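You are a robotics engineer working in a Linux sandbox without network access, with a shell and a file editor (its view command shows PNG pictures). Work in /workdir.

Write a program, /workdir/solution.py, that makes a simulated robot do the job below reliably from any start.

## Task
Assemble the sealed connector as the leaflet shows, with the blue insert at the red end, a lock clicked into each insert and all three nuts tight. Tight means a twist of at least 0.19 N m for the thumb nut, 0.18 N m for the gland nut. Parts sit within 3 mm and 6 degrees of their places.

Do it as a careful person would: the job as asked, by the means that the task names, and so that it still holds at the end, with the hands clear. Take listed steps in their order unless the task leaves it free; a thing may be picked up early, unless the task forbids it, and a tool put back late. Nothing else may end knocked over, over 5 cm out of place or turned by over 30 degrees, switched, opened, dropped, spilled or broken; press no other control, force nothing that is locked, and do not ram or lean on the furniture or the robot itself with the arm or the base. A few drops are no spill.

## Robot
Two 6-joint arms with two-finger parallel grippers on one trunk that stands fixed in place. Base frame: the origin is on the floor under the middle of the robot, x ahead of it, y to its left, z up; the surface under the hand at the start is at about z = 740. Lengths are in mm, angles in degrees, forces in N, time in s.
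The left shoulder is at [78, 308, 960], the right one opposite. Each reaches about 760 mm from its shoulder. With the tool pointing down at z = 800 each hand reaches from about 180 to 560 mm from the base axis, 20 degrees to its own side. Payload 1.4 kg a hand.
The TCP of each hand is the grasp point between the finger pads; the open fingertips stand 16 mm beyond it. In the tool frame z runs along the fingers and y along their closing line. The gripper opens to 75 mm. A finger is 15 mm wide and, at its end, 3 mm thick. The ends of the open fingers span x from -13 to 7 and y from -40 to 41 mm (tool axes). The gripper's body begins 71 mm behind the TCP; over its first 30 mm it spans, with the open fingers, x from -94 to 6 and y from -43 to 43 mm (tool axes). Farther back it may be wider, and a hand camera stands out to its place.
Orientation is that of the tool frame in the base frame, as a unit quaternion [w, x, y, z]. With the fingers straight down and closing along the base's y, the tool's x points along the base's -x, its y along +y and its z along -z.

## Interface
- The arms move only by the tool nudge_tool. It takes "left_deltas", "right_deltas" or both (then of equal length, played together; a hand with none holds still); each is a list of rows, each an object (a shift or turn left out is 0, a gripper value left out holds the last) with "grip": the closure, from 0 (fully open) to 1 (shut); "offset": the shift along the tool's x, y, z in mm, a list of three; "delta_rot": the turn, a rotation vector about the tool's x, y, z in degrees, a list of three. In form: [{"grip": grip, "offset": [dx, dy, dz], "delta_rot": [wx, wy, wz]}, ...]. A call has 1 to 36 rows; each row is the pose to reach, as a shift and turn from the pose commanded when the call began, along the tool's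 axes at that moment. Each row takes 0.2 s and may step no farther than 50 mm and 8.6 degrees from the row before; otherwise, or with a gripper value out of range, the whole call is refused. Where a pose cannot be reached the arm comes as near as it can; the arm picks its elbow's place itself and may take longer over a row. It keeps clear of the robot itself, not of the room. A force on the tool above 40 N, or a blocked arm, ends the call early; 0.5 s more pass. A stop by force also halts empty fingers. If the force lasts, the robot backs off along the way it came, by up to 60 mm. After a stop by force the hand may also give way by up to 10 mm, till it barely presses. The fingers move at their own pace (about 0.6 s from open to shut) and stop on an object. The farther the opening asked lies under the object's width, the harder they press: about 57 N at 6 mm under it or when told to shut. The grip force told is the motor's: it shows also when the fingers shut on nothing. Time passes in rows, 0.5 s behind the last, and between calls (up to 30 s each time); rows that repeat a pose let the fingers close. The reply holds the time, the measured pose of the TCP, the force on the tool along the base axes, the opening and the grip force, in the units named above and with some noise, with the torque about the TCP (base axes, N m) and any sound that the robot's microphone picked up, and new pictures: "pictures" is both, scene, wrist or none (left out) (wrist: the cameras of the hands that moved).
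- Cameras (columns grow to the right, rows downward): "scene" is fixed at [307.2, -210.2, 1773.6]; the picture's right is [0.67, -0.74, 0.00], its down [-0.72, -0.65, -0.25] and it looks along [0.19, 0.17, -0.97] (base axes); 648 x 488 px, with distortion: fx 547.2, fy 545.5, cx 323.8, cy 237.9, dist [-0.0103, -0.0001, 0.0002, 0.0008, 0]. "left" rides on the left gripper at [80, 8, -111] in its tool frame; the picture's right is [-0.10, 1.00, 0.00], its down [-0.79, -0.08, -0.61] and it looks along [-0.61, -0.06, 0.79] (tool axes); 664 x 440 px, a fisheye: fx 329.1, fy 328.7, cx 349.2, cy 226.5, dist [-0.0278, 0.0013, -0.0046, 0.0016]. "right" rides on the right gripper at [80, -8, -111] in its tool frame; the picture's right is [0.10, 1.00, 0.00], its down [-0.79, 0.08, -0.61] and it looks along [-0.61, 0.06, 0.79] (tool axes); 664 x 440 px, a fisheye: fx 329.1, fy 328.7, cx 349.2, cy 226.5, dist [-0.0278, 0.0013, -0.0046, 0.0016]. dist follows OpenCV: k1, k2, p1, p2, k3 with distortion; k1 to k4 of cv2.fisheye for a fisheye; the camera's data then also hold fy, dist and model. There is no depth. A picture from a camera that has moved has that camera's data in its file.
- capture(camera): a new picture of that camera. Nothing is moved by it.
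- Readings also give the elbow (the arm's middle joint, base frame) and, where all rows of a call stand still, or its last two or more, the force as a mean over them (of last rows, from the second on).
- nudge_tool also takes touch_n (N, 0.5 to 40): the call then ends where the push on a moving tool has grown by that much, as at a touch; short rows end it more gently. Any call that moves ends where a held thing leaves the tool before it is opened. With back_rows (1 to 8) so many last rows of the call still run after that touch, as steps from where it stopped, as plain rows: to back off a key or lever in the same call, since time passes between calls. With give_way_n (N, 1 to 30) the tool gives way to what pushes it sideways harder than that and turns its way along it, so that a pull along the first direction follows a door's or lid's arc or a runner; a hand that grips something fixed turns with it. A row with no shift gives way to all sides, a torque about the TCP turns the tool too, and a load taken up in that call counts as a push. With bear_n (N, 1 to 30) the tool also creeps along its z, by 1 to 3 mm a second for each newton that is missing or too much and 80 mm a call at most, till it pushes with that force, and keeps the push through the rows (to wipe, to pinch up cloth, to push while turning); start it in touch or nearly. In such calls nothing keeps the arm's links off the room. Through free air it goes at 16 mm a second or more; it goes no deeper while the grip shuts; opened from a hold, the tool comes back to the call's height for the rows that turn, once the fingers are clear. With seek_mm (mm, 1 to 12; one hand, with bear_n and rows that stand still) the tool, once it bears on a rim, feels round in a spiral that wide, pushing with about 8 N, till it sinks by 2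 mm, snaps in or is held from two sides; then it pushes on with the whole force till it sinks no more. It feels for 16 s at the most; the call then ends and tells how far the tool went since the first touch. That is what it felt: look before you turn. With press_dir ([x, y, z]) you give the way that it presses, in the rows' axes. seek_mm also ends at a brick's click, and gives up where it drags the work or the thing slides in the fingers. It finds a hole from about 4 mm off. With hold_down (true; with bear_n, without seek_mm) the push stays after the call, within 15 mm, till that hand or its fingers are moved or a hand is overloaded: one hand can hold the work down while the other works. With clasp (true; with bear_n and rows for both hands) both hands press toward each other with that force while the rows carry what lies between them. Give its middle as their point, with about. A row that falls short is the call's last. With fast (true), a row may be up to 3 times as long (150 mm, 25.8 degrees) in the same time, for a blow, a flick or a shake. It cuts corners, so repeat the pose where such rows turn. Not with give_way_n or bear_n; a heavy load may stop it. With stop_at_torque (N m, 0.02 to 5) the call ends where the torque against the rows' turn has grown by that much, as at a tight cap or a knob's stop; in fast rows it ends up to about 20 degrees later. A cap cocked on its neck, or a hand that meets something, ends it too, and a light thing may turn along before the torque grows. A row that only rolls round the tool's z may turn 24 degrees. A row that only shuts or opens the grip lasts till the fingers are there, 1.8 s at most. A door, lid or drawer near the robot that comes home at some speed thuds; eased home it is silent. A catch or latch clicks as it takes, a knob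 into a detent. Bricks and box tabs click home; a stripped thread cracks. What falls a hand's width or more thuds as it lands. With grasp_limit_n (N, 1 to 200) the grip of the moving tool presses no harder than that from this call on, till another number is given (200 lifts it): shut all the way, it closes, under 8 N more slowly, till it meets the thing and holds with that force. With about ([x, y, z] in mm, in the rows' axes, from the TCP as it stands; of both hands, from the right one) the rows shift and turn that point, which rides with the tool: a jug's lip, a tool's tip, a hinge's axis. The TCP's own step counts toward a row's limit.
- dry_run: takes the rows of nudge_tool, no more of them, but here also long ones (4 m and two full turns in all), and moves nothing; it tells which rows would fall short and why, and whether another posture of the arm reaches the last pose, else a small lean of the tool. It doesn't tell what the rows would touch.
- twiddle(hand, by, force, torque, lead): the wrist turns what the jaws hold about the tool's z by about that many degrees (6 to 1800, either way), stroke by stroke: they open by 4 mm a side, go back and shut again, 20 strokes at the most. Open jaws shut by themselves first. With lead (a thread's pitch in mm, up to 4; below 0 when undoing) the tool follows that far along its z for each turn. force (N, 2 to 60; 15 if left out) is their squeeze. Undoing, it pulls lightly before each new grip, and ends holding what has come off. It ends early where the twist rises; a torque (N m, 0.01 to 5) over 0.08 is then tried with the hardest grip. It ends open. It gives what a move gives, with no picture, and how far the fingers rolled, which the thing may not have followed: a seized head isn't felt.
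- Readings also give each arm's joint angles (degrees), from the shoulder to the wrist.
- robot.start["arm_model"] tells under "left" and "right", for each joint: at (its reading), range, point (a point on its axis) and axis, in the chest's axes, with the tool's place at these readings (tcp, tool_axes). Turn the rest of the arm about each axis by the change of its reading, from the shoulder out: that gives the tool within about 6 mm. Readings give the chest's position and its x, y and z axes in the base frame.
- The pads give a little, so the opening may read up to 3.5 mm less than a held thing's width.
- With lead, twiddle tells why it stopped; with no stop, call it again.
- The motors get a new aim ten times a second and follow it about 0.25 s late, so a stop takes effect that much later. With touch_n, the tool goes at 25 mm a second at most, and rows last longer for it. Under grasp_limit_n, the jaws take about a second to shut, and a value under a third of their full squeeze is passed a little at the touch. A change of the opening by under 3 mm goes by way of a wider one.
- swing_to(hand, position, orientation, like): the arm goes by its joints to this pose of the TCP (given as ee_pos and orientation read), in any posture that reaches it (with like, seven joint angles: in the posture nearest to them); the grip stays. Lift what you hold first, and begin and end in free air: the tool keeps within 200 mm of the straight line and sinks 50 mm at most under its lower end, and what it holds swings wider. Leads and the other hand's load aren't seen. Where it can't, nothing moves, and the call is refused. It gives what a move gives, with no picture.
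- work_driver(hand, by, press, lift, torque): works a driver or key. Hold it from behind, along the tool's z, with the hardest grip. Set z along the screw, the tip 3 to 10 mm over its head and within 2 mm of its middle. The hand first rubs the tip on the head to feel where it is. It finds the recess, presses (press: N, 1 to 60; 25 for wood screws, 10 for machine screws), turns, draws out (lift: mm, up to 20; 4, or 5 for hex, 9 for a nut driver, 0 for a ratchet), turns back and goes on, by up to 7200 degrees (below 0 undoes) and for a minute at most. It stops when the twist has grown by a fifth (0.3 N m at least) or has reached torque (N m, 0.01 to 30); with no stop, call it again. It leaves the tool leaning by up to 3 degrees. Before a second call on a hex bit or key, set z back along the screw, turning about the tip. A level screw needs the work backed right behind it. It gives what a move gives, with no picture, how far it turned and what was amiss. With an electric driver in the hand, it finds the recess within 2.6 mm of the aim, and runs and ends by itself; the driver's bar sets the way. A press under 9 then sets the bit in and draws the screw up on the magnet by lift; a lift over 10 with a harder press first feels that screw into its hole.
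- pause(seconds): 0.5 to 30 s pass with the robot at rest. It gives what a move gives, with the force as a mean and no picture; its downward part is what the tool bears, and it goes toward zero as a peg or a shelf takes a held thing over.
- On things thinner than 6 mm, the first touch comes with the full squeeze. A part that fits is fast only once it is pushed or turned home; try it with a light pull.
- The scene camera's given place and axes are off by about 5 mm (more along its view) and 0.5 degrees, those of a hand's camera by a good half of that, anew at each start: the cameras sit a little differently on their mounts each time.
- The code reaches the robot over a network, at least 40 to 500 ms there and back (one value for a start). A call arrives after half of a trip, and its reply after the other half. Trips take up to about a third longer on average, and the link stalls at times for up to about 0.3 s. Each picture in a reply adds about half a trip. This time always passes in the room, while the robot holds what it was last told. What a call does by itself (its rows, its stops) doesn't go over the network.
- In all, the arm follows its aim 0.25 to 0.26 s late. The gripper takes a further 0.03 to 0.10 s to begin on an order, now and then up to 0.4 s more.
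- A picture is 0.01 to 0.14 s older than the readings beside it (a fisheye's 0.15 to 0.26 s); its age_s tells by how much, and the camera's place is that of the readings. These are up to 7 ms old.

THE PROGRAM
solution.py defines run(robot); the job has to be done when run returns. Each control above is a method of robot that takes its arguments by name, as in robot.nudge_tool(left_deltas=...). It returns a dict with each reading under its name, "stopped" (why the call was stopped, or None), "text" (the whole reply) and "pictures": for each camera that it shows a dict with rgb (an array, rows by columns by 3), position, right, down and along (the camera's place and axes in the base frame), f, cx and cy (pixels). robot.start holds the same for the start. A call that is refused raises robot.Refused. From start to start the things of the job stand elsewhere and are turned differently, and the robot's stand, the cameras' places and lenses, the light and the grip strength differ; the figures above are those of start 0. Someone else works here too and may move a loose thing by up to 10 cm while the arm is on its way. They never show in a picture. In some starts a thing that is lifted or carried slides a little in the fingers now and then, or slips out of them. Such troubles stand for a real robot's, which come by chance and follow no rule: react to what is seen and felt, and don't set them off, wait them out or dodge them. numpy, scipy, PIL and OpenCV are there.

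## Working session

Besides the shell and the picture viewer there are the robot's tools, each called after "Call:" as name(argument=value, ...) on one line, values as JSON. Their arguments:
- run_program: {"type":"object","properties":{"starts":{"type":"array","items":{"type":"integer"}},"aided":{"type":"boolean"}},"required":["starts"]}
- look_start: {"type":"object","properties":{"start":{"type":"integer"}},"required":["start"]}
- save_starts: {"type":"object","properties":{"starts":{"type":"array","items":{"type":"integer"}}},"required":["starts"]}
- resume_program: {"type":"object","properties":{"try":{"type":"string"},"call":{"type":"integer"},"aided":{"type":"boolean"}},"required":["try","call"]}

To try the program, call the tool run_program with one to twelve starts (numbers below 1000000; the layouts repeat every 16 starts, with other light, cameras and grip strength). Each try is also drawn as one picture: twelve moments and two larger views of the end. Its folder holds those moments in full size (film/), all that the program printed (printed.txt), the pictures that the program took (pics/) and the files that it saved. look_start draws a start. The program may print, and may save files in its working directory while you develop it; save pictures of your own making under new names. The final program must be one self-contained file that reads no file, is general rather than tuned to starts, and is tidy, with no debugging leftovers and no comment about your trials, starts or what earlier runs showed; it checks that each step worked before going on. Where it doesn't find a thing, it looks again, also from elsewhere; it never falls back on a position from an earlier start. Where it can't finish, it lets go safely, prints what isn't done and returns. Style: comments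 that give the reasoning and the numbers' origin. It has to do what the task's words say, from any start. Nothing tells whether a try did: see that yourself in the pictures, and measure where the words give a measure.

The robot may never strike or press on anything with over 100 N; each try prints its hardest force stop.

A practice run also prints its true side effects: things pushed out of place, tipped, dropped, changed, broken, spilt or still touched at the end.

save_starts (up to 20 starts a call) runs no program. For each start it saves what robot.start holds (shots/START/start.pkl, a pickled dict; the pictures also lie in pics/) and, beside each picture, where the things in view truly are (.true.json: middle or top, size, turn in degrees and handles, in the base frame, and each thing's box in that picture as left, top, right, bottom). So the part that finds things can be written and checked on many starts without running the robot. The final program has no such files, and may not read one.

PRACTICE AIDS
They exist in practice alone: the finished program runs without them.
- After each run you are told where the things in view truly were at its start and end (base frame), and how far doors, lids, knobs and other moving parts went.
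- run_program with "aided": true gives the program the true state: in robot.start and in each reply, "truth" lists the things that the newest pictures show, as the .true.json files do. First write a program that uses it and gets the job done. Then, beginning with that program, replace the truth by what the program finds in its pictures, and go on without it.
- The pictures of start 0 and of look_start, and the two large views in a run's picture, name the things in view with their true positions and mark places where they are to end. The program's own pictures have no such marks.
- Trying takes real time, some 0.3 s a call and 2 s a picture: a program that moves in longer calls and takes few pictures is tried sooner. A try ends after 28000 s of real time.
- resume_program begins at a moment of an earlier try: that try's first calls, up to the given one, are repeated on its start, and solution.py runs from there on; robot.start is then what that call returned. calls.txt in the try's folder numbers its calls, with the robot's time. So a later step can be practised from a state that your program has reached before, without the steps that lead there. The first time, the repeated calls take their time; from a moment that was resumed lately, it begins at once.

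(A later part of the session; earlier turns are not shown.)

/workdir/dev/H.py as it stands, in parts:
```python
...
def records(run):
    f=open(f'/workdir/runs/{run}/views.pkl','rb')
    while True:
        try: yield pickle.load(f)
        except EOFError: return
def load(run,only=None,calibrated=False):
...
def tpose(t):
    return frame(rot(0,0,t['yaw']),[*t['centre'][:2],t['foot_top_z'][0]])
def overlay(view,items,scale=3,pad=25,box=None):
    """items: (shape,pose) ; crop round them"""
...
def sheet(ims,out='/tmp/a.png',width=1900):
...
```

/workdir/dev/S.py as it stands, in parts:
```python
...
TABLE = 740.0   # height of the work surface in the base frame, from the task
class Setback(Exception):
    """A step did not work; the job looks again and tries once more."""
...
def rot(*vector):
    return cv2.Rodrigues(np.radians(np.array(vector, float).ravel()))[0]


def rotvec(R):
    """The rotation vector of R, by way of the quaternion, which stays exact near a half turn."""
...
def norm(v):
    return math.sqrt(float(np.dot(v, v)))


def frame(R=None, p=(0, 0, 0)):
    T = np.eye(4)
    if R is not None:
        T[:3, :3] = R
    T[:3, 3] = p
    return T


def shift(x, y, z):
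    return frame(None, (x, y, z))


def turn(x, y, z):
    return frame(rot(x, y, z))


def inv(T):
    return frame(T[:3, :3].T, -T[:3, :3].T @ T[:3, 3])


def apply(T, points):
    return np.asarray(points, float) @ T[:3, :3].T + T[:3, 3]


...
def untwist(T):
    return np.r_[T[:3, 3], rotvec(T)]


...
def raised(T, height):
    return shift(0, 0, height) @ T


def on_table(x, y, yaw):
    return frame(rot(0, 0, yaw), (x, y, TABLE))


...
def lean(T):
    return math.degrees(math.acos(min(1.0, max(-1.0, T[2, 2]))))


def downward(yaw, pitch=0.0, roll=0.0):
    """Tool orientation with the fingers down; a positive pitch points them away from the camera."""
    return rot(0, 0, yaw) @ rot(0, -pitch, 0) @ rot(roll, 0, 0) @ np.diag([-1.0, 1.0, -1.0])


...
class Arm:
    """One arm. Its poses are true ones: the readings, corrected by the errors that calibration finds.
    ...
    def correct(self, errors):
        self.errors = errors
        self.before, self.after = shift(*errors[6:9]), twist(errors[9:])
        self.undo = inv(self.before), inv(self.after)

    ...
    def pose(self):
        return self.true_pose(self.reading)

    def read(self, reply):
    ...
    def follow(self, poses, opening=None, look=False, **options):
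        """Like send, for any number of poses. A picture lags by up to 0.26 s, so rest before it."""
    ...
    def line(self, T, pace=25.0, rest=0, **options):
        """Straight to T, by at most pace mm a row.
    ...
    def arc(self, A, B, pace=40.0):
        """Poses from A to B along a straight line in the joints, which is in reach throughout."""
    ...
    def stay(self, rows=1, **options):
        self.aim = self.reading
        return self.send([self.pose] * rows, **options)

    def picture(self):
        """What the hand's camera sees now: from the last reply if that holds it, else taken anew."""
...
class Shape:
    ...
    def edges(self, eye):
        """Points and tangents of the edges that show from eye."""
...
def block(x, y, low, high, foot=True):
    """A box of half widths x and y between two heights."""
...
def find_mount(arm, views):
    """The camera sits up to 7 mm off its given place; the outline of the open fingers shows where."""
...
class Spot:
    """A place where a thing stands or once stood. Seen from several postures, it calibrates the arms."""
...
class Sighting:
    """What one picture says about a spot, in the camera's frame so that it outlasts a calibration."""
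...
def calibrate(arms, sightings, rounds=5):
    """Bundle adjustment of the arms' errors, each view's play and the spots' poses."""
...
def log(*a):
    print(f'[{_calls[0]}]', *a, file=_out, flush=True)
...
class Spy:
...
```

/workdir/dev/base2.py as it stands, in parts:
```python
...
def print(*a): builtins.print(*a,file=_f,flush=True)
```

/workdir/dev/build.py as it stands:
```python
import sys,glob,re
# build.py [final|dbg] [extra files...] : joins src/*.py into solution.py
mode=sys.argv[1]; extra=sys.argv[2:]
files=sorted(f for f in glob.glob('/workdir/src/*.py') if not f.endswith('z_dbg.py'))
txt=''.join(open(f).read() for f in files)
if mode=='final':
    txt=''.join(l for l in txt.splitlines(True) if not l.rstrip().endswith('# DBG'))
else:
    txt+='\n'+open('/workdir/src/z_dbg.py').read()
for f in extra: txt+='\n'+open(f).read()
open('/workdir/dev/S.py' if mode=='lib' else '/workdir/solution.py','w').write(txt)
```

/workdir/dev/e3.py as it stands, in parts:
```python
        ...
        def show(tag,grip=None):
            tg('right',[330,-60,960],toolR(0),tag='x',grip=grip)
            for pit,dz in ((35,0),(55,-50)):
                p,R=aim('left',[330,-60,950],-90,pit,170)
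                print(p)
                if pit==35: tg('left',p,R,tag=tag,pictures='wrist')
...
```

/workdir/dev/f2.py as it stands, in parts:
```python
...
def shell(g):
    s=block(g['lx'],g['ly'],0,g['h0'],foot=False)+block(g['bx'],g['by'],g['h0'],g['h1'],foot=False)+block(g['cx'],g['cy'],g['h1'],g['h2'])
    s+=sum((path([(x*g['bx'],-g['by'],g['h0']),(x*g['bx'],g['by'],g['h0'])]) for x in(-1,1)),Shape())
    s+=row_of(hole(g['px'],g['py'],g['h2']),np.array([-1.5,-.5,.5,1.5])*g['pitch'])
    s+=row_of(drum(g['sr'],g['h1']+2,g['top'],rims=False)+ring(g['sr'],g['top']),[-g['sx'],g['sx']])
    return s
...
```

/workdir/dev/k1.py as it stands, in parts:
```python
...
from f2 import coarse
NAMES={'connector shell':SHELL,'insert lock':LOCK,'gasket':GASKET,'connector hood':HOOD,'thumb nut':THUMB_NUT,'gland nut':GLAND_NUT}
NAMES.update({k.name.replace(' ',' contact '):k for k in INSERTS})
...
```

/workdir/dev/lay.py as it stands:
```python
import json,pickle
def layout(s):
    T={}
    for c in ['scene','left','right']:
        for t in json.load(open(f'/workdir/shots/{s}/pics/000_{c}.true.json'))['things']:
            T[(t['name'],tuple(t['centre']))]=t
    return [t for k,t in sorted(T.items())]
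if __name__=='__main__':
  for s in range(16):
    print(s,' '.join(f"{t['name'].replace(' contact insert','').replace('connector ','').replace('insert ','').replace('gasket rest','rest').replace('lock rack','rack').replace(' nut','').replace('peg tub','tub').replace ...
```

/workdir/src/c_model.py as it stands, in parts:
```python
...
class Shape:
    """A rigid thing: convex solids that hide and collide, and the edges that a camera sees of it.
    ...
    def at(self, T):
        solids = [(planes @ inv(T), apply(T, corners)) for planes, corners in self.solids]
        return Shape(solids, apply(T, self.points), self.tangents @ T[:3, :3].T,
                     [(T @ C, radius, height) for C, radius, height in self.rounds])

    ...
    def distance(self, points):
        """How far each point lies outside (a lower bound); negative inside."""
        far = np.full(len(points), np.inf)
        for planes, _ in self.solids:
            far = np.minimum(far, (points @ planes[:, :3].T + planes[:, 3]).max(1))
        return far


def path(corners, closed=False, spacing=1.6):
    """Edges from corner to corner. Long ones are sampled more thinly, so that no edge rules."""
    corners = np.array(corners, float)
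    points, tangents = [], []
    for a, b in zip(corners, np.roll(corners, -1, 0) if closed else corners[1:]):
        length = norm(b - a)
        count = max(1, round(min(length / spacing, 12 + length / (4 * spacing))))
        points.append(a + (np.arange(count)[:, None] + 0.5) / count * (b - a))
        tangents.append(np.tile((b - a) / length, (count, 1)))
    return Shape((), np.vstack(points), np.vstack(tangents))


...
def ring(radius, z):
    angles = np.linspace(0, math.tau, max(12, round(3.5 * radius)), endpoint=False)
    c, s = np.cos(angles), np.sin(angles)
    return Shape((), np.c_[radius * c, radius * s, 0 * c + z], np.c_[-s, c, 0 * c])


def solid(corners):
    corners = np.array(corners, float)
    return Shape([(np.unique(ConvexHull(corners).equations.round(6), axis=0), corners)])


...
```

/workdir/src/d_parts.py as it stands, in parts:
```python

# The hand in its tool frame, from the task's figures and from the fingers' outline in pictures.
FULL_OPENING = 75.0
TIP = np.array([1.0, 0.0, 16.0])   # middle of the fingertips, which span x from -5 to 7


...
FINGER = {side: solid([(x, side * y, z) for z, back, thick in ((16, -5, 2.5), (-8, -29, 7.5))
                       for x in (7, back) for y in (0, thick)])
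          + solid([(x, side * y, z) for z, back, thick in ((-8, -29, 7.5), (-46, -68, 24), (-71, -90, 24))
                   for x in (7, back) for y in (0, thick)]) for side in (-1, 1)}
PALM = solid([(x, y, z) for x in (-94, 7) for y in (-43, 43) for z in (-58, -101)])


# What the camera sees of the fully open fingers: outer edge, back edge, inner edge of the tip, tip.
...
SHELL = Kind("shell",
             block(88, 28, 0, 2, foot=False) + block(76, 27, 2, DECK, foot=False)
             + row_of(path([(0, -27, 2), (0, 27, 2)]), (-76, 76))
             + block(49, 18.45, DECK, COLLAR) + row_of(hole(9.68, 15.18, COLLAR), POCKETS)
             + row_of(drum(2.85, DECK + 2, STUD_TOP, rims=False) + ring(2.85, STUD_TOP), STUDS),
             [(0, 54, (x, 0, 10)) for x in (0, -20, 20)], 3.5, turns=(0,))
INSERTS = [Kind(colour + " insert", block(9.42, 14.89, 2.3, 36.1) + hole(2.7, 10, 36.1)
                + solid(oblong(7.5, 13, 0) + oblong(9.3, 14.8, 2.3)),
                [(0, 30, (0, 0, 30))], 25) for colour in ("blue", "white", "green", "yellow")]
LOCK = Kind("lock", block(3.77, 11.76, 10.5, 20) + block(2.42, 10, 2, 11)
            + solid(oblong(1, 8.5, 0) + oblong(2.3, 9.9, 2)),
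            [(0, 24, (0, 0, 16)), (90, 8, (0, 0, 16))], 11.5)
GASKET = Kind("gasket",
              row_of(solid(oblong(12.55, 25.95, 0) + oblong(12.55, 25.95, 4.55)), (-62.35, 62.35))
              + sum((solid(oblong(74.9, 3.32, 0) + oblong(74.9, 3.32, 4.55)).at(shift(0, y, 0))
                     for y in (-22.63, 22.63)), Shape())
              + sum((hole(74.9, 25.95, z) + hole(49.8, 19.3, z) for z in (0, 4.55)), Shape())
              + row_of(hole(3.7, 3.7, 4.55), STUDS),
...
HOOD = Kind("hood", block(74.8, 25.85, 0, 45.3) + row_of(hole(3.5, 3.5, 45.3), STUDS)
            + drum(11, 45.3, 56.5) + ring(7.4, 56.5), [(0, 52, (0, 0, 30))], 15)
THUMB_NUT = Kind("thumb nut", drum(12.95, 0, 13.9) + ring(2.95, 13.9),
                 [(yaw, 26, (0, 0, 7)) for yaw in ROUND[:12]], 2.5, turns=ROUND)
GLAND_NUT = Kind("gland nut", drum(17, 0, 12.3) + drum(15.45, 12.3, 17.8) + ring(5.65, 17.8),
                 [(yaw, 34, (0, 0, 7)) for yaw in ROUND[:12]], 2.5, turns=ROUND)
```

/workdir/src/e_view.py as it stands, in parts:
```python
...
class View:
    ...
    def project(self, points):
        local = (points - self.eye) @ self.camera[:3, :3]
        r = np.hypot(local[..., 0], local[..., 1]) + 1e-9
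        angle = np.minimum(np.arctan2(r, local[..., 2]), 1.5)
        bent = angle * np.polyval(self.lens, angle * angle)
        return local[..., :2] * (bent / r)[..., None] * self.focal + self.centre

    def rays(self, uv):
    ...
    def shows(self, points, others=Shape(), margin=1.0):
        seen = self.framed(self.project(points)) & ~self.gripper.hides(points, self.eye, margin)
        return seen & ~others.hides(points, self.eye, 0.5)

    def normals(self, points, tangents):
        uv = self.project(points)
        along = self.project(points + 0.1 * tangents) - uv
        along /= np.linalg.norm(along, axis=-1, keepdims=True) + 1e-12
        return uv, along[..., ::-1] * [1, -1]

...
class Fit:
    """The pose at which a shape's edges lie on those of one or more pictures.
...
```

```bash
cd /workdir && python3 - <<'E'
p='src/d_parts.py'; t=open(p).read()
t=t.replace('''TIP = np.array([1.0, 0.0, 16.0])   # middle of the fingertips, which span x from -5 to 7
''','''PAD = np.array([1.0, 0.0, 10.0])   # middle of the fingers' ends, 6 mm from the tip and from either side
''')
t=t.replace('''PALM = solid([(x, y, z) for x in (-94, 7) for y in (-43, 43) for z in (-58, -101)])
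''','''PALM = solid([(x, y, z) for x in (-94, 7) for y in (-43, 43) for z in (-58, -101)])
CAMERA = solid([(x, y, z) for x in (7, 94) for y in (-22, 22) for z in (-97, -130)])
''')
t=t.replace('''[(0, 54, (x, 0, 10)) for x in (0, -20, 20)], 3.5''','''[(0, 54, (x, 0, 10)) for x in (0, -20, 20)] + [(90, 4.6, (0, 0, 22))], 3.5''')
t=t.replace('''ring(7.4, 56.5), [(0, 52, (0, 0, 30))], 15)''','''ring(7.4, 56.5),
            [(0, 52, (0, 0, 30))] + [(yaw, 22, (0, 0, 54)) for yaw in (45, 90, 135)], 15)''')
open(p,'w').write(t)
p='src/c_model.py'; t=open(p).read()
t=t.replace('''def path(corners''','''    def skin(self, spacing):
        """Points all over the solids' faces."""
        points = []
        for _, corners in self.solids:
            for a, b, c in corners[ConvexHull(corners).simplices]:
                count = math.ceil(max(norm(b - a), norm(c - a), norm(c - b)) / spacing)
                points += [a + ((b - a) * i + (c - a) * j) / count
                           for i in range(count + 1) for j in range(count + 1 - i)]
        points = np.array(points)
        return points[np.unique((points / (0.6 * spacing)).round(), axis=0, return_index=True)[1]]


def path(corners''').replace('''        return far


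    def skin''','''        return far

    def skin''')
open(p,'w').write(t)
E
cat > src/h_plan.py <<'E'


# ---------------------------------------------------------------- planning
FINGER_SKIN = {side: np.vstack([shape.corners, Shape(shape.solids[:1]).skin(4), Shape(shape.solids[1:]).skin(10)])
               for side, shape in FINGER.items()}
PALM_SKIN = (PALM + CAMERA).skin(12)
HOVER = 45.0   # from this far above a grip the camera sees the whole part past the fingers


def hand_skin(opening):
    return np.vstack([skin + [0, side * opening / 2, 0] for side, skin in FINGER_SKIN.items()] + [PALM_SKIN])


class Part:
    def __init__(self, kind, pose):
        self.kind, self.pose = kind, pose

    @property
    def shape(self):
        return self.kind.shape.at(self.pose)


class Relief:
    """How high things stand over the table, on a grid. Nothing overhangs, so whatever is clear
    of the relief can also be reached from straight above."""

    CORNER, CELL, SIZE = np.array([120.0, -560.0]), 2.0, (400, 560)
    MARGINS = (2, 4, 8, 14)

    def __init__(self, shapes=(), height=None):
        self.height = np.zeros(self.SIZE, np.float32) if height is None else height.copy()
        solids = [corners for shape in shapes for _, corners in shape.solids]
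        for corners in solids:
            layer = np.zeros_like(self.height)
            outline = cv2.convexHull((self.cells(corners)[:, ::-1] * 16).astype(np.int32))
            cv2.fillConvexPoly(layer, outline, float(corners[:, 2].max() - TABLE), shift=4)
            self.height = np.maximum(self.height, layer)
        discs = [cv2.getStructuringElement(cv2.MORPH_ELLIPSE, (margin + 1,) * 2) for margin in self.MARGINS]
        self.grown = np.stack([cv2.dilate(self.height, disc) for disc in discs], -1)

    def cells(self, points):
        return (points[..., :2] - self.CORNER) / self.CELL

    def depth(self, points, headroom=0.0):
        """How deep the points dip into the relief when that is widened by each of the margins."""
        i, j = np.clip(self.cells(points).round().astype(int), 0, np.array(self.SIZE) - 1).T
        top = self.grown[i, j]
        return np.maximum((top > 0) * (top + headroom + TABLE - points[:, 2:]), 0).max(0)


class Grip:
    """A way to hold a part: the tool's pose in the part's frame."""

    def __init__(self, pose, width, pitch, rank):
        self.pose, self.width, self.pitch, self.rank = pose, width, pitch, rank
        self.opening = min(FULL_OPENING, width + 14)   # 7 mm a side: twice what a close look errs by
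        self.skin = hand_skin(self.opening)


def grips(part):
    """The ways to take a part as it lies: from above, with the closing line about level."""
    kind, tips = part.kind, FINGER[1].corners
    for rank, (yaw, width, pad) in enumerate(kind.holds):
        for flip, pitch in itertools.product((0, 180), range(-180, 180, 10)):
            G = shift(*pad) @ frame(downward(yaw + flip, pitch)) @ shift(*-PAD)
            T = part.pose @ G
            if T[2, 2] > -0.62 or abs(T[2, 1]) > 0.4:
                continue
            if abs(pitch) <= 60:
                G = raised(G, max(0, kind.floor - apply(G, tips)[:, 2].min()))
            T = part.pose @ G
            G = inv(part.pose) @ raised(T, max(0, TABLE + 0.7 - apply(T, tips)[:, 2].min()))
            if kind.shape.distance(apply(G, PALM_SKIN)).min() > 4:
                yield Grip(G, width, pitch, rank)


def strain(arm, T, lift):
    """What it costs an arm to come down to T from lift above it; infinite where it can't."""
    slack = min(arm.slack(T), arm.slack(raised(T, lift)))
    if slack < 4 or apply(T, CAMERA.corners)[:, 2].min() < TABLE + 8:
        return math.inf
    return 25 / slack + ((180 - lean(T)) / 30) ** 2
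E
cat > dev/k2.py <<'E'
from k1 import *
from lay import layout
robot,arms,views=load('005_start0',only=[])
print(len(hand_skin(30)),len(PALM_SKIN))
for s in range(16):
    out=[]
    for t in layout(s):
        if t['name'] not in NAMES: continue
        k=NAMES[t['name']]; P=tpose(t)
        if t['tilt']==90: P=shift(0,0,3)@P@turn(0,90,0)@shift(0,0,-10)
        t0=time.time();G=list(grips(Part(k,P)))
        r=[]
        for a in arms.values():
            c=[(strain(a,P@g.pose,HOVER),g.pitch,g.rank) for g in G]; r.append(min(c))
        if min(r)[0]>1.5: out.append(f"{k.name}{t['centre'][:2]} "+' '.join(f'{c:.1f}/{p}/{n}' for c,p,n in r))
    print(s,'; '.join(out))
print(time.time()-t0)
E
cd dev && python3 k2.py
```

```text
1868 772
0 blue insert[692.0, 17.0] inf/-50/0 inf/-50/0; shell[583.0, -84.0] 3.4/50/3 2.0/30/3; green insert[676.0, 118.0] inf/-50/0 inf/-50/0; lock[637.0, 138.0] 1.5/-60/0 inf/-140/0
1 blue insert[592.0, 123.0] inf/-50/0 inf/-50/0; lock[634.0, 268.0] 1.8/30/1 inf/-50/0
2 lock[605.0, 76.0] 2.2/40/0 5.1/50/0
3 blue insert[610.0, 99.0] 4.1/50/0 inf/-50/0; green insert[616.0, 164.0] 2.6/40/0 inf/-50/0; lock[607.0, 209.0] 1.6/30/1 inf/-50/0
4 green insert[603.0, 206.0] 6.9/-40/0 inf/-50/0
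5 blue insert[582.0, 51.0] 1.7/30/0 inf/-50/0; green insert[600.0, 114.0] 1.6/30/0 inf/-50/0
6 green insert[570.0, 70.0] inf/-50/0 4.1/50/0
7 blue insert[559.0, 34.0] 2.4/40/0 inf/-50/0; lock[630.0, 175.0] 1.9/30/1 inf/-50/0; white insert[531.0, 121.0] 1.6/0/0 3.3/50/0
8 shell[545.0, -7.0] 1.9/30/0 1.7/30/0; lock[626.0, 246.0] 1.6/30/0 inf/-50/0
9 green insert[635.0, 60.0] 2.5/40/0 inf/-50/0; lock[572.0, 29.0] 2.2/40/1 2.3/40/0; lock[585.0, 101.0] 1.7/30/1 3.5/50/0
10 green insert[589.0, -4.0] inf/-50/0 2.3/40/0
11 green insert[524.0, 49.0] 1.9/-10/0 1.8/30/0
12 blue insert[605.0, 62.0] inf/-50/0 inf/-50/0; shell[577.0, -58.0] inf/-50/3 1.6/30/3; lock[631.0, 105.0] 2.5/40/0 inf/-50/0
13 blue insert[614.0, 89.0] 2.7/40/0 4.4/50/0; hood[615.0, -122.0] inf/-50/1 2.2/40/3; green insert[560.0, 31.0] 4.1/-40/0 2.2/40/0
14 blue insert[603.0, 121.0] 1.8/30/0 inf/-50/0; lock[596.0, 56.0] 2.2/30/0 4.3/50/0
15 hood[634.0, -29.0] 3.6/50/2 3.2/50/3; green insert[587.0, 90.0] 1.6/30/0 inf/-50/0
0.006335735321044922
```

```bash
cd /workdir && python3 - <<'E'
p='src/d_parts.py'; t=open(p).read()
t=t.replace('''[(0, 30, (0, 0, 30))], 25)''','''[(0, 30, (0, 0, 30)), (90, 19, (0, 0, 30))], 25)''')
open(p,'w').write(t)
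p='src/h_plan.py'; t=open(p).read()
t=t.replace('range(-180, 180, 10)','range(-180, 180, 5)').replace('T[2, 2] > -0.62','T[2, 2] > -0.49')
open(p,'w').write(t)
p='dev/k2.py'; t=open(p).read()
t=t.replace('c=[(strain(a,P@g.pose,HOVER),g.pitch,g.rank) for g in G]','c=[(strain(a,P@turn(0,0,k_)@g.pose,HOVER)+(k_/10)**2,g.pitch,g.rank,k_) for g in G for k_ in(0,-12,12,-25,25)]').replace("{n}' for c,p,n in r","{n}/{k_}' for c,p,n,k_ in r").replace('>1.5','>2.5')
open(p,'w').write(t)
E
cd dev && python3 k2.py; ls ../runs/005_start0 ../runs/005_start0/film; cat ../runs/005_start0/printed.txt | head -30
```

```text
1868 772
0 blue insert[692.0, 17.0] 6.2/55/0/-12 13.2/55/0/25; green insert[676.0, 118.0] 3.0/45/1/0 inf/-60/0/-25
1 
2 
3 
4 
5 
6 
7 
8 
9 green insert[635.0, 60.0] 2.5/40/0/0 6.7/55/1/-12
10 
11 
12 
13 blue insert[614.0, 89.0] 2.7/40/0/0 4.1/55/0/0
14 
15 hood[634.0, -29.0] 3.6/50/2/0 2.9/45/3/0
0.058664798736572266
../runs/005_start0:
calls.txt
film
film.png
out.txt
pics
printed.txt
solution.py
start.pkl
views.pkl

../runs/005_start0/film:
00_0s.png
01_6s.png
02_6s.png
03_11s.png
04_19s.png
05_25s.png
06_25s.png
07_31s.png
08_36s.png
09_45s.png
10_45s.png
11_47s.png
```

```bash
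cd /workdir && cat > dev/x0.py <<'E'
NAMES={'connector shell':SHELL,'insert lock':LOCK,'gasket':GASKET,'connector hood':HOOD,'thumb nut':THUMB_NUT,'gland nut':GLAND_NUT}
NAMES.update({k.name.replace(' ',' contact '):k for k in INSERTS})
def tpose(t): return frame(rot(0,0,t['yaw']),[*t['centre'][:2],t['foot_top_z'][0]])
def coarse(v,shape,P,w=40):
    gx=cv2.Sobel(v.image,cv2.CV_32F,1,0)/8;gy=cv2.Sobel(v.image,cv2.CV_32F,0,1)/8
    p,t=shape.edges(apply(inv(P),v.eye));p=apply(P,p);uv,n=v.normals(p[::2],t[::2]@P[:3,:3].T);H,W=gx.shape[:2]
    gx=np.pad(gx,((w,w),(w,w),(0,0)));gy=np.pad(gy,((w,w),(w,w),(0,0)));Sc=np.zeros((2*w+1,2*w+1),np.float32)
    for (u,q),nn in zip(np.round(uv).astype(int),n):
        if 0<=u<W and 0<=q<H:
            a=gx[q:q+2*w+1,u:u+2*w+1];b=gy[q:q+2*w+1,u:u+2*w+1]
            Sc+=np.minimum(np.linalg.norm(a*nn[0]+b*nn[1],axis=2),6)-np.minimum(np.linalg.norm(a*nn[1]-b*nn[0],axis=2),6)
    Sc=cv2.GaussianBlur(Sc,(0,0),1);out=[]
    for _ in range(4):
        j,i=np.unravel_index(Sc.argmax(),Sc.shape);Sc[max(j-6,0):j+7,max(i-6,0):i+7]=-1e9
        c=v.project(P[:3,3]);a=v.rays(c);b=v.rays(c+[i-w,j-w]);k=np.cross(a,b)
        out.append(shift(*v.eye)@frame(rot(np.degrees(k)))@shift(*-v.eye)@P)
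    return out
def tw(T): return np.r_[T[:3,3],rotvec(T)].round(1)
class X:
    def __init__(s,robot,state=None):
        if state:
            import base64,zlib
            st=pickle.loads(zlib.decompress(base64.b64decode(state)))
            robot.start={**st['start'],**{k:v for k,v in robot.start.items() if k!='pictures'}}
        s.robot=robot=Spy(robot); s.arms=[Arm(robot,k) for k in('left','right')]; s.L,s.R=s.arms; s.assembly=SHELL.shape; s.parts=[]; s.clutter=[]
        if state:
            for a,(e,m) in zip(s.arms,st['arms']): a.correct(e); a.mount=m
            K={k.name:k for k in NAMES.values()}
            s.parts=[Part(K[n],P) for n,P in st['parts']]; s.shell=Part(SHELL,st['shell']); s.clutter=st['clutter']; s.fitted=[]
            for n,P in st['fitted']: s.add(K[n],P)
            _calls[0]=st['call']
        else: s.fitted=[]
    def add(s,k,P): s.fitted.append((k.name,P)); s.assembly=s.assembly+k.shape.at(P)
    def save(s,name):
        import base64,zlib
        st=dict(s.robot.start); st['pictures']={k:{a:b for a,b in d.items() if a!='rgb'} for k,d in st['pictures'].items()}
        d=dict(start=st,arms=[(a.errors,a.mount) for a in s.arms],parts=[(p.kind.name,p.pose) for p in s.parts],shell=s.shell.pose,clutter=s.clutter,fitted=s.fitted,call=_calls[0])
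        open(f'state_{name}.txt','w').write(base64.b64encode(zlib.compress(pickle.dumps(d))).decode()); log('SAVED',name)
    def relief(s,but=None):
        return Relief([p.shape for p in s.parts if p is not but]+([s.assembly.at(s.shell.pose)] if but is not s.shell else [])+[block(a/2,b/2,0,c).at(P) for (a,b,c),P in s.clutter])
    def travel(s,a,T,load=None,but=None,**k):
        pts=hand_skin(k.get('opening') or a.opening)
        if load is not None: pts=np.vstack([pts,load.skin(8)])
        rel=s.relief(but)
        def up(P,h):
            P=raised(P,max(0,TABLE+h-apply(P,pts)[:,2].min()))
            while a.slack(P)<2: P=shift(*(a.base-P[:3,3])*[.01,.01,0])@P
            return P
        for h in(20,45,70,100):
            A,B=up(a.pose,h),up(T,h)
            if all(rel.depth(apply(P,pts),10)[3]==0 and apply(P,pts)[:,2].min()>TABLE+10 for P in a.arc(A,B,15)): break
        a.aim=a.reading
        return a.follow(a.arc(a.pose,A,25)+[A]+a.arc(A,B)+[B]+a.arc(B,T,25),**k)
    def park(s,a): s.travel(a,frame(downward(0),(270,-a.sign*430,985)))
    def survey(s):
        views=[];T={}
        def cam(a,R,eye): return frame(R,np.array(eye)-R@a.mount[:3,3])
        def shot(a,P):
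            a.aim=a.reading; a.follow(a.arc(a.pose,P),look=True,opening=75); views.append(a.picture())
            for t in s.robot.truth: T[t['name'],tuple(t['centre'])]=t
        for t in s.robot.truth: T[t['name'],tuple(t['centre'])]=t
        P=tpose([t for t in T.values() if t['name']=='connector shell'][0]); c=P[:3,3]
        for a in s.arms: a.follow(a.arc(a.pose,frame(downward(0),(270,-a.sign*430,985))))
        for a in s.arms:
            shot(a,cam(a,downward(0,-4),(310,-a.sign*140,1040))); shot(a,cam(a,downward(0,10),(410,-a.sign*130,1010)))
            az=math.degrees(math.atan2(*(c-a.base)[1::-1]))
            for yaw,pitch in((-50,10),(0,0),(50,10),(0,30)):
                for d in range(210,330,10):
                    R=rot(0,0,az)@rot(0,-pitch-(d-210)/5,0)@downward(yaw); Q=cam(a,R,c-R@np.array([-.45,0,.89])*d)
                    if a.slack(Q)>6 and apply(Q,hand_skin(75))[:,2].min()>850: shot(a,Q); break
            a.follow(a.arc(a.pose,frame(downward(0),(270,-a.sign*430,985))))
            log('mount',find_mount(a,[v for v in views if v.arm is a]))
        spot=Spot(P,np.array([1,1,.2,.1,.1,.2]));SS=[]
        for v in views:
            if not v.shows(P[None,:3,3])[0]: continue
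            f=max((Fit([v],SHELL.shape,Q,[20,20,20,4,4,4],windows=(8,5,3.5,2.5,2,1.5)) for Q in coarse(v,SHELL.shape,P)),key=lambda f:f.score)
            if f.score>.55 and f.seen>150: SS.append(Sighting(v,spot,f))
        calibrate(s.arms,SS); log(len(SS),[a.errors.round(1) for a in s.arms])
        s.shell=Part(SHELL,spot.pose)
        for t in T.values():
            k=NAMES.get(t['name'])
            if k is None: s.clutter.append((t['size'],tpose(t)))
            elif k is not SHELL: s.parts.append(Part(k,tpose(t)))
        log([(p.kind.name,p.pose[:3,3]) for p in s.parts])
    def near(s,part):
        T=[t for t in s.robot.truth if NAMES.get(t['name']) is part.kind]
        return min(T,key=lambda t:norm(np.array(t['centre'][:2])-part.pose[:2,3])) if T else None
    def take(s,part,seat=None,site=None,arms=None,ok=lambda g:True,**close):
        for attempt in range(3):
            rel=s.relief(part);best=[]
            for g in grips(part):
                if not ok(g): continue
                T=part.pose@g.pose; c=g.rank*.3+rel.depth(apply(T,g.skin))@[2,.3,.05,.02]
                for t in part.kind.turns if len(part.kind.turns)<3 else (0,):
                    if seat is not None and s.assembly.distance(apply(seat@turn(0,0,t)@g.pose,hand_skin(g.width+1))).min()<.3: continue
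                    E=(s.shell.pose@seat if seat is not None else site)@turn(0,0,t)
                    for a in arms or s.arms: best.append((c+strain(a,T,HOVER)+strain(a,E@g.pose,75),len(best),a,g,t))
            c,_,a,g,t=min(best); log('TAKE',part.kind.name,a.side,round(c,1),g.pitch,g.width,t)
            if c==math.inf: raise Setback('no grip')
            for b in s.arms:
                if b is not a and abs(b.pose[1,3])<400: s.park(b)
            s.travel(a,raised(part.pose@g.pose,HOVER),opening=g.opening,look=True); v=a.picture(); tr=s.near(part)
            if tr and norm(np.array(tr['centre'][:2])-part.pose[:2,3])>8 and part is not s.shell: log('MOVED',tr); part.pose=tpose(tr); continue
            shape=s.assembly if part is s.shell else part.kind.shape
            tilt=8 if part.kind is GASKET else .5
            f=max((Fit([v],shape,shift(x,y,0)@part.pose,[4,4,3 if tilt<1 else 8,tilt,tilt,3],windows=(10,7,4,2.5,2,1.5)) for x,y in((0,0),(3,0),(-3,0),(0,3),(0,-3))),key=lambda f:f.score)
            log('fit',round(f.score,2),f.seen,tw(f.pose),'was',tw(part.pose),f.doubt.round(2))
            part.pose=f.pose; break
        T=part.pose@g.pose
        a.line(raised(T,25)); a.line(T,pace=10); a.stay(1,opening=0,**close); a.stay(2)
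        held=inv(a.pose)@part.pose
        a.line(raised(a.pose,30),pace=15,look=True); v=a.picture()
        return a,s.inhand(a,v,part,held),t
    def inhand(s,a,v,part,held):
        shape=s.assembly if part is s.shell else part.kind.shape
        f=Fit([v],shape,v.hand@held,[2,1,2,1,5,1],axes=v.hand[:3,:3],windows=(6,4,2.5,2,1.5))
        new=inv(v.hand)@f.pose; log('inhand',round(f.score,2),f.seen,'shift',(apply(new,f.pivot)-apply(held,f.pivot)).round(2),rotvec(new@inv(held)).round(1),'y',apply(new,f.pivot)[1].round(2),f.doubt.round(2)); return new
    def see_shell(s,a,v,load):
        f=Fit([v],s.assembly,s.shell.pose,[3,3,3,.7,.7,1.5],others=load,windows=(8,5,3.5,2.5,2,1.5)); log('shell',round(f.score,2),f.seen,tw(f.pose),f.doubt.round(2)); s.shell.pose=f.pose
    def align(s,a,part,held,seat):
        """seat: pose in shell frame to be reached in free air"""
        s.travel(a,raised(s.shell.pose@seat@inv(held),20),load=part.kind.shape.at(held),but=part,look=True)
        for i in range(4):
            v=a.picture(); held=s.inhand(a,v,part,held); s.see_shell(a,v,part.kind.shape.at(v.hand@held))
            e=untwist(inv(s.shell.pose@seat)@v.hand@held); log('OFF',e.round(2))
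            if i and norm(e[:2])<.5 and abs(e[5])<.7: break
            a.line(s.shell.pose@seat@inv(held),pace=10,rest=1,look=i<3)
        return held
    def where(s,a,held): log('REL',untwist(inv(s.shell.pose)@a.pose@held).round(2))
    def press(s,a,n,rows=5,**k): a.stay(rows,bear_n=n,press_dir=(a.reading[:3,:3].T@[0,0,-1]).tolist(),**k)
    def release(s,a,part,width,lift=35):
        a.stay(1,opening=min(75,width+10)); a.line(raised(a.pose,lift),pace=15,look=True); v=a.picture(); log('TRUTH',s.near(part),s.near(s.shell)); return v
    def move_shell(s,site):
        a,held,t=s.take(s.shell,site=site,arms=[s.R])
        s.travel(a,raised(site,8)@inv(held),load=s.assembly.at(held),but=s.shell); a.line(raised(site,8)@inv(held)); a.line(raised(site,-3)@inv(held),pace=3)
        s.shell.pose=site; v=s.release(a,s.shell,a.opening,75); s.see_shell(a,v,Shape())
    def find(s,kind): return min((p for p in s.parts if p.kind is kind),key=lambda p:p.pose[0,3])
E
cat > dev/x1.py <<'E'
def run(robot):
    x=X(robot)
    x.survey(); x.save('survey')
    x.move_shell(on_table(445,-75,-70)); x.save('shell')
    p=x.find(INSERTS[0]); seat=shift(-36,0,6)
    a,held,t=x.take(p,seat)
    held=x.align(a,p,held,shift(-36,0,29)@turn(0,0,t)); x.where(a,held)
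    for z in (26,23,20,17,14,11,8,5,2,-1,-4,-7):
        a.follow([x.shell.pose@shift(-36,0,z)@turn(0,0,t)@inv(held)]*3); x.where(a,held)
        if (a.pose@held)[2,3]-740>z+9: break
    x.press(a,15,10,look=True); x.where(a,held); v=a.picture(); held=x.inhand(a,v,p,held); x.where(a,held)
    v=x.release(a,p,30)
E
python3 dev/build.py dbg dev/x0.py dev/x1.py
```

```text
(no output)
```

Call:
run_program(starts=[7], aided=true)

```text
start 7: the program ran to its end; ended at 90 s after 43 calls; force stops 0; side effects: none; picture: runs/007_start7/film.png
truly, at the start (base frame, mm): connector shell middle [480.0, -15.0, 780.0], turned -90.0 degrees; blue contact insert middle [559.0, 34.0, 758.0], turned -78.0 degrees; white contact insert middle [531.0, 121.0, 758.0], turned 69.0 degrees; green contact insert middle [554.0, 172.0, 758.0], turned 38.0 degrees; yellow contact insert middle [368.0, 108.0, 758.0], turned -13.0 degrees; gasket middle [294.0, -8.0, 749.0], turned 107.0 degrees; connector hood middle [553.0, -192.0, 768.0], turned -168.0 degrees; insert lock middle [290.0, 124.0, 750.0], turned 140.0 degrees; insert lock middle [440.0, 128.0, 750.0], turned 110.0 degrees; insert lock middle [440.0, 222.0, 757.0], turned 3.0 degrees; insert lock middle [630.0, 175.0, 750.0], turned -122.0 degrees; thumb nut middle [381.0, -155.0, 747.0], turned -85.0 degrees; thumb nut middle [305.0, -144.0, 747.0], turned -140.0 degrees; gland nut middle [291.0, -241.0, 749.0], turned 149.0 degrees; gasket rest middle [353.0, -15.0, 746.0], turned -90.0 degrees; clothes peg middle [350.0, 430.0, 745.0], turned -10.0 degrees
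truly, at the end (base frame, mm): connector shell middle [444.0, -77.0, 780.0], turned -70.0 degrees; blue contact insert middle [437.0, -54.0, 784.0], turned -70.0 degrees; white contact insert middle [531.0, 121.0, 758.0], turned 69.0 degrees; green contact insert middle [554.0, 172.0, 758.0], turned 38.0 degrees; yellow contact insert middle [368.0, 108.0, 758.0], turned -13.0 degrees; gasket middle [294.0, -8.0, 749.0], turned 107.0 degrees; connector hood middle [553.0, -192.0, 768.0], turned -168.0 degrees; insert lock middle [290.0, 124.0, 750.0], turned 140.0 degrees; insert lock middle [440.0, 128.0, 750.0], turned 110.0 degrees; insert lock middle [440.0, 222.0, 757.0], turned 3.0 degrees; insert lock middle [630.0, 175.0, 750.0], turned -122.0 degrees; thumb nut middle [381.0, -155.0, 747.0], turned -85.0 degrees; thumb nut middle [305.0, -144.0, 747.0], turned -140.0 degrees; gland nut middle [291.0, -241.0, 749.0], turned 149.0 degrees; gasket rest middle [353.0, -15.0, 746.0], turned -90.0 degrees; lock rack middle [417.0, 220.0, 748.0], turned -87.0 degrees
```

```bash
cd /workdir && sed -n '16,200p' runs/007_start7/out.txt | cut -c1-330
```

```text
[9] view 5
[10] r 13 at [ 275.3 -431.3  985.3] err [ 5.3 -1.3  0.3 -0.1 -0.1  0.2] F [ 1.4 -0.2  0.9] w 75.2  
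[10] mount 0.9591489770677354
[10] 5 [array([ 0.1, -0.4, -0.3,  1.1,  0.1,  1.3,  5.2,  1.4, -5.5,  1.3, -0.9, -1.3,  0.1, -0.1,  0. ]), array([ 0. , -0.3, -0.3, -1.1, -0.9, -1.1, -4.6, -0.6, -2.3,  0.3, -0.3,  0. , -0. , -0. , -0. ])]
[10] [('blue insert', array([559.,  34., 740.])), ('white insert', array([531., 121., 740.])), ('green insert', array([554., 172., 740.])), ('yellow insert', array([368., 108., 740.])), ('gasket', array([294.,  -8., 740.])), ('hood', array([ 553., -192.,  740.])), ('lock', array([290., 124., 740.])), ('lock', array([440., 128., 
[10] SAVED survey
[10] TAKE shell right 2.3 15 54 0
[11] r 18 at [478.5 -19.4 831.6] err [-1.5 -2.7  4.3  0.1  0.3  0.2] F [-2.4 -1.2 -0.1] w 68.0  
[12] r 3 at [478.5 -18.7 809.5] err [-1.5 -2.1  3.7  0.1  0.1  0.1] F [-0.4 -0.1  0.9] w 68.0  
[12] view 6
[12] fit 0.93 574 [481.7 -14.  741.1   0.    0.3 -90. ] was [480.  -15.  740.   -0.1  -0.  -90. ] [0.04 0.1  0.14 0.08 0.08 0.04]
[13] r 1 at [481.2 -15.1 787.2] err [-0.6  0.6  0.3 -0.1 -0.1  0.2] F [-0.6 -0.5 -0.2] w 68.0  
[14] r 3 at [481.5 -14.  759.8] err [-0.3  1.7 -2.1  0.1  0.1 -0.1] F [-2.5 -1.7  0.3] w 68.0  
[15] r 1 at [481.8 -13.9 760.2] err [ 0.3  0.1  0.4  0.2 -0.   0. ] F [0.4 0.4 0.5] w 55.2  
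[16] r 2 at [481.8 -13.9 760.2] err [0. 0. 0. 0. 0. 0.] F [0.6 0.5 0.4] w 55.2  
[17] r 3 at [479.7 -14.3 786. ] err [-2.1 -0.4 -4.2 -0.2  0.4  0.1] F [ 0.8  1.  -2.5] w 55.2  
[17] view 7
[17] inhand 0.74 471 shift [-1.37 -0.03  0.23] [-0.1 -0.2  0. ] y 0.02 [0.05 0.05 0.08 0.07 0.05 0.06]
[18] r 8 at [445.8 -75.3 768. ] err [ 0.3  0.9  1.  -0.4 -0.1 -0.3] F [ 0.6  0.7 -2.2] w 55.2  
[19] r 1 at [445.1 -76.9 765.9] err [-0.3 -0.7 -1.   0.  -0.  -0.1] F [ 0.4  1.6 -2.8] w 55.2  
[20] r 4 at [446.5 -76.4 759.3] err [ 1.  -0.2  3.4  0.4 -0.2  0. ] F [-1.3 -0.6 -1.4] w 55.2  
[21] r 1 at [446.7 -75.2 759.7] err [0.2 1.2 0.4 0.  0.  0. ] F [-1.2 -0.7  0.4] w 65.2  
[22] r 6 at [447.  -76.1 832.3] err [ 0.3 -0.9 -2.4 -0.2 -0.   0. ] F [-1.3 -0.8 -0.3] w 65.2  
[22] view 8
[22] TRUTH {'name': 'connector shell', 'centre': [443.0, -77.0, 780.0], 'size': [176.0, 56.0, 81.0], 'yaw': -70.0, 'tilt': 0, 'foot_top_z': [740.0, 821.0]} {'name': 'connector shell', 'centre': [443.0, -77.0, 780.0], 'size': [176.0, 56.0, 81.0], 'yaw': -70.0, 'tilt': 0, 'foot_top_z': [740.0, 821.0]}
[22] shell 0.92 543 [445.2 -75.3 740.3   0.    0.4 -70. ] [0.07 0.12 0.22 0.1  0.1  0.05]
[22] SAVED shell
[22] TAKE blue insert left 4.0 35 30 0
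[23] r 18 at [ 270.9 -430.7  982.3] err [ 0.9 -0.7 -2.7  0.2 -0.3  0.3] F [ 0.9 -0.4  0.2] w 65.2  
[24] l 18 at [556.4  35.6 829.4] err [-1.6 -3.2  2.2  0.   0.1  0.1] F [-3.5  0.9 -0.1] w 44.0  
[25] l 3 at [556.4  34.7 829.7] err [-1.6 -4.1  2.5 -0.  -0.   0. ] F [-0.6  0.2  0.2] w 44.0  
[25] view 9
[25] fit 1.0 142 [561.5  35.  740.3   0.2   0.2 -77.7] was [559.  34. 740.   0.   0. -78.] [0.16 0.43 0.37 0.33 0.33 0.62]
[26] l 1 at [561.2  41.4 807. ] err [ 0.7  1.8 -0.5 -0.2  0.2 -0.1] F [-3.1  1.4  0.3] w 44.0  
[27] l 3 at [559.5  39.3 781.5] err [-1.  -0.3 -1.  -0.1  0.  -0.3] F [-3.6  1.3 -0.2] w 44.0  
[28] l 1 at [560.5  39.8 781.8] err [1.  0.5 0.3 0.1 0.  0.3] F [-0.3  0.2  1.4] w 29.2  
[29] l 2 at [560.5  39.8 781.8] err [0. 0. 0. 0. 0. 0.] F [0.1 0.2 1.5] w 29.2  
[30] l 3 at [559.8  39.4 808.4] err [-0.7 -0.4 -3.4 -0.   0.1 -0.2] F [ 0.8 -0.4 -1.6] w 29.2  
[30] view 10
[30] inhand 0.8 109 shift [-0.15  0.06 -0.63] [ 0.1  0.4 -0.1] y 0.09 [0.32 0.18 0.52 0.73 0.58 0.58]
[31] l 13 at [430.9 -36.9 832.8] err [-0.5  0.1  2.5  0.  -0.1  0.1] F [-0.5  0.4 -0.2] w 29.2  
[31] view 11
[31] inhand 0.82 109 shift [-0.59 -0.03  0.65] [ 0.1 -0.7 -0.1] y 0.07 [0.41 0.18 0.59 0.71 0.53 0.59]
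[31] shell 0.81 367 [445.3 -76.9 740.   -0.5  -0.2 -69.8] [0.09 0.21 0.21 0.16 0.12 0.08]
[31] OFF [-0.29  0.05 23.02  0.08  0.02 -0.08]
[32] l 5 at [431.4 -36.9 810.8] err [ 0.4  0.5  1.   0.1 -0.  -0. ] F [ 0.2 -0.   0.4] w 29.2  
[32] view 12
[32] inhand 0.7 109 shift [0.09 0.07 0.22] [-0.1  0.7  0.1] y 0.14 [0.42 0.19 0.61 0.74 0.6  0.61]
[32] shell 0.73 324 [445.6 -77.5 741.2  -0.5  -0.4 -69.7] [0.08 0.19 0.2  0.15 0.11 0.07]
[32] OFF [-0.99  0.76 -0.29  0.07  0.91 -0.14]
[33] l 3 at [430.9 -36.7 808. ] err [ 0.1  0.7 -3.   0.3  0.  -0.2] F [ 0.9 -0.8 -0.6] w 29.2  
[33] view 13
[33] inhand 0.87 109 shift [-0.46 -0.06  0.54] [-0.1 -0.2 -0.1] y 0.07 [0.31 0.17 0.49 0.72 0.57 0.58]
[33] shell 0.7 320 [445.9 -78.2 741.6  -0.7  -0.7 -69.7] [0.09 0.2  0.18 0.15 0.11 0.07]
[33] OFF [-0.83  0.24 -3.35  0.1   0.49 -0.05]
[34] l 3 at [431.1 -37.6 811.3] err [ 0.2 -0.5 -0.  -0.  -0.2  0.4] F [ 1.2 -1.  -0.4] w 29.2  
[34] view 14
[34] inhand 0.7 109 shift [ 0.56  0.19 -0.82] [-0.3 -0.1  0.1] y 0.26 [0.42 0.19 0.6  0.73 0.57 0.61]
[34] shell 0.71 322 [445.6 -78.3 741.5  -0.6  -0.6 -69.8] [0.09 0.19 0.18 0.14 0.11 0.07]
[34] OFF [-0.41  0.73  0.29  0.48 -0.4   0.57]
[35] l 2 at [431.7 -38.1 812.7] err [ 0.7  0.3  1.7 -0.3 -0.3  0.2] F [-0.6  0.6 -0.5] w 29.2  
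[35] REL [-35.75   0.85  30.72   0.15  -0.39   0.21]
[36] l 3 at [430.8 -38.4 809.2] err [-0.2  0.   1.2 -0.2  0.1  0.1] F [-1.   0.8  0.1] w 29.2  
[36] REL [-35.96  -0.28  27.22  -0.12  -0.18   0.13]
[37] l 3 at [431.6 -38.9 807.7] err [ 0.6 -0.5  2.7 -0.4 -0.2  0.2] F [0.1 0.5 1.2] w 29.2  
[37] REL [-35.02   0.45  25.71   0.06  -0.45   0.18]
[38] l 3 at [432.6 -40.3 806.8] err [ 1.6 -1.8  4.7 -0.8 -0.4  0.1] F [-1.1  0.7  4.8] w 29.2  
[38] REL [-33.03   0.94  24.8    0.1   -0.9    0.06]
[39] l 3 at [432.4 -41.  806.3] err [ 1.4 -2.5  7.3 -1.  -0.4  0.1] F [-2.   2.1  8.2] w 29.2  
[39] REL [-32.34   0.49  24.4    0.07  -1.05   0.05]
[40] l 3 at [432.4 -42.7 805.4] err [ 1.4 -4.1  9.4 -1.5 -0.3 -0.3] F [-3.6  4.3 12. ] w 29.2  
[40] REL [-30.44  -0.35  23.52  -0.25  -1.48  -0.28]
[41] l 10 at [433.3 -44.7 804.9] err [ 0.8 -2.  -0.5 -0.6 -0.2 -0. ] F [-3.8  4.1 14.6] w 29.2 {'bear_n': 15, 'press_dir': [0.6099765156214567, -0.007445876548685171, 0.7923845085012253]} 
[41] REL [-27.83  -0.3   23.02  -0.27  -2.11  -0.33]
[41] view 15
[41] inhand 0.69 109 shift [-0.13 -0.12  0.18] [ 0.1  0.  -0. ] y 0.14 [0.41 0.19 0.6  0.74 0.58 0.61]
[41] REL [-27.62  -0.43  22.96  -0.35  -2.1   -0.35]
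[42] l 1 at [434.1 -46.4 807.1] err [ 0.9 -1.7  2.2 -0.6 -0.1 -0.2] F [-0.3  0.4  0.4] w 40.4  
[43] l 4 at [431.5 -39.9 825.5] err [ -2.7   6.5 -16.6   2.1   0.8   0.4] F [ 0.2 -0.7 -1.1] w 40.4  
[43] view 16
[43] TRUTH {'name': 'blue contact insert', 'centre': [437.0, -54.0, 784.0], 'size': [19.0, 30.0, 36.0], 'yaw': -70.0, 'tilt': 0, 'foot_top_z': [766.0, 802.0]} {'name': 'connector shell', 'centre': [444.0, -77.0, 780.0], 'size': [176.0, 56.0, 81.0], 'yaw': -70.0, 'tilt': 0, 'foot_top_z': [740.0, 821.0]}
```

```bash
cd /workdir && cat > dev/show.py <<'E'
import sys
from H import *
# show.py run scale box|- idx...
run,scale,box=sys.argv[1],float(sys.argv[2]),sys.argv[3]
idx=[int(i) for i in sys.argv[4:]]
ims=[]
for i,v in enumerate(records(run)):
    if i in idx:
        im=cv2.imdecode(v['data']['rgb'],1)[:,:,::-1]
        if box!='-': x0,y0,x1,y1=map(int,box.split(',')); im=im[y0:y1,x0:x1]
        im=cv2.resize(im,None,fx=scale,fy=scale,interpolation=cv2.INTER_CUBIC); cv2.putText(im,str(i),(3,14),0,.5,(0,255,255),1); ims.append(im)
sheet(ims,width=1600)
E
cd dev && python3 show.py 007_start7 2.4 230,90,450,350 12 14 15
```

```text
(no output)
```

View /tmp/a.png

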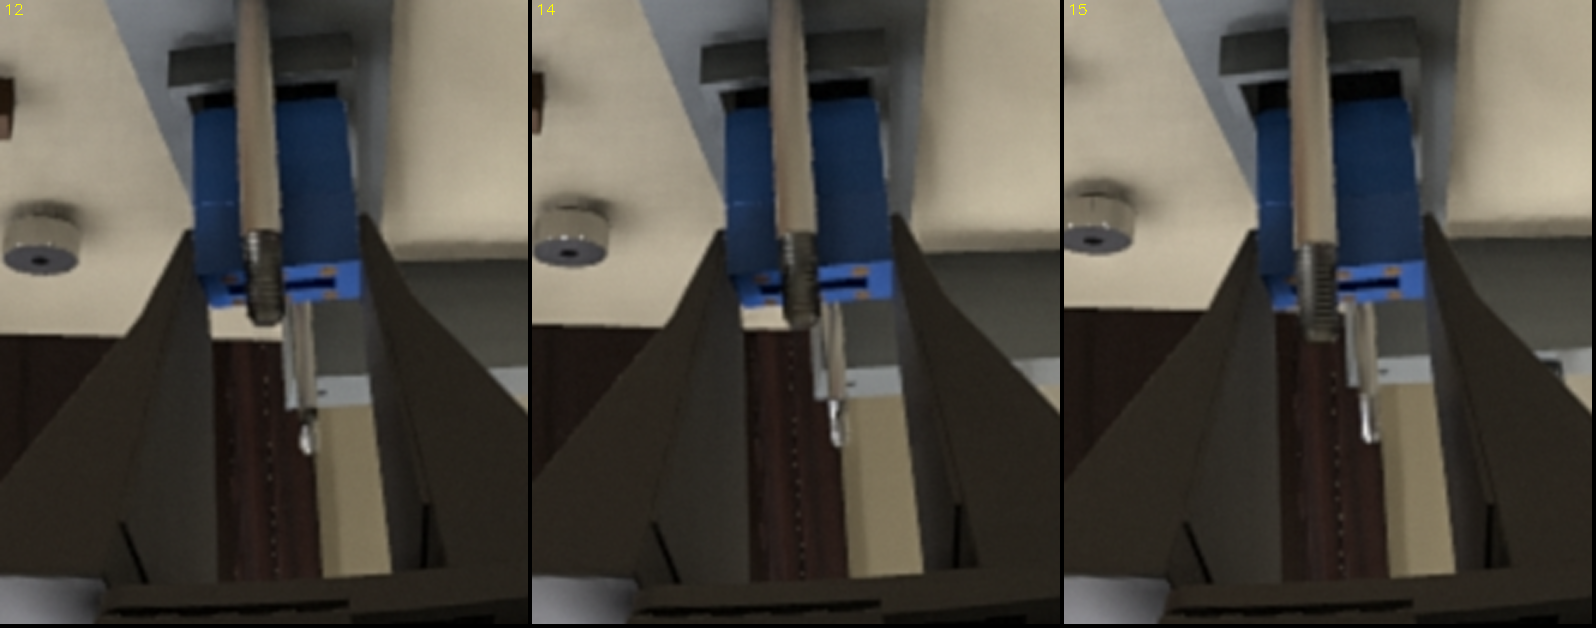

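```bash
cd /workdir/dev && cat > k3.py <<'E'
from H import *
robot,arms,views=load('007_start7',calibrated=True)
K=INSERTS[0].shape; Sh=frame(rot(0,0,-70),(445.5,-78,741))
ims=[]
for i,rel in((11,(-36,0,52)),(12,(-36,0,29)),(14,(-36,0,29)),(15,(-28,0,24)),(16,(-25,0,26))):
    v=views[i]; P=Sh@shift(*rel)
    fs=Fit([v],SHELL.shape,Sh,[3,3,3,.7,.7,1.5],others=K.at(P),windows=(8,5,3.5,2.5,2,1.5))
    f=Fit([v],K,fs.pose@shift(*rel),[5,5,5,.5,.5,.5],others=SHELL.shape.at(fs.pose),windows=(8,5,3.5,2.5,2,1.5))
    print(i,round(fs.score,2),round(f.score,2),untwist(inv(fs.pose)@f.pose).round(2),apply(inv(v.hand)@f.pose,f.pivot).round(2),f.doubt.round(2))
    if i in(11,14,16): ims.append(overlay(v,[(SHELL.shape,fs.pose),(K,f.pose)],scale=3,box=(260,20,430,290)))
sheet(ims)
E
python3 k3.py
```

```text
11 0.79 0.89 [-35.46   0.02  51.78   0.05  -0.04  -0.06] [12.43  0.04 29.3 ] [0.23 0.68 0.28 0.37 0.32 0.47]
12 0.72 0.78 [-36.51   0.75  28.73   0.08   0.14  -0.05] [12.76  0.12 28.95] [0.24 0.73 0.31 0.39 0.33 0.47]
14 0.71 0.81 [-36.01   0.47  29.     0.11  -0.07  -0.  ] [12.95  0.06 28.98] [0.25 0.73 0.3  0.4  0.34 0.47]
15 0.71 0.62 [-27.21   1.27  23.37  -0.04   0.03   0.01] [13.66  0.18 31.79] [0.26 0.88 0.32 0.46 0.4  0.49]
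16 0.77 0.84 [-25.05   1.17  26.01  -0.01   0.11   0.04] [14.87  0.91 48.72] [0.21 0.63 0.29 0.39 0.31 0.42]
```

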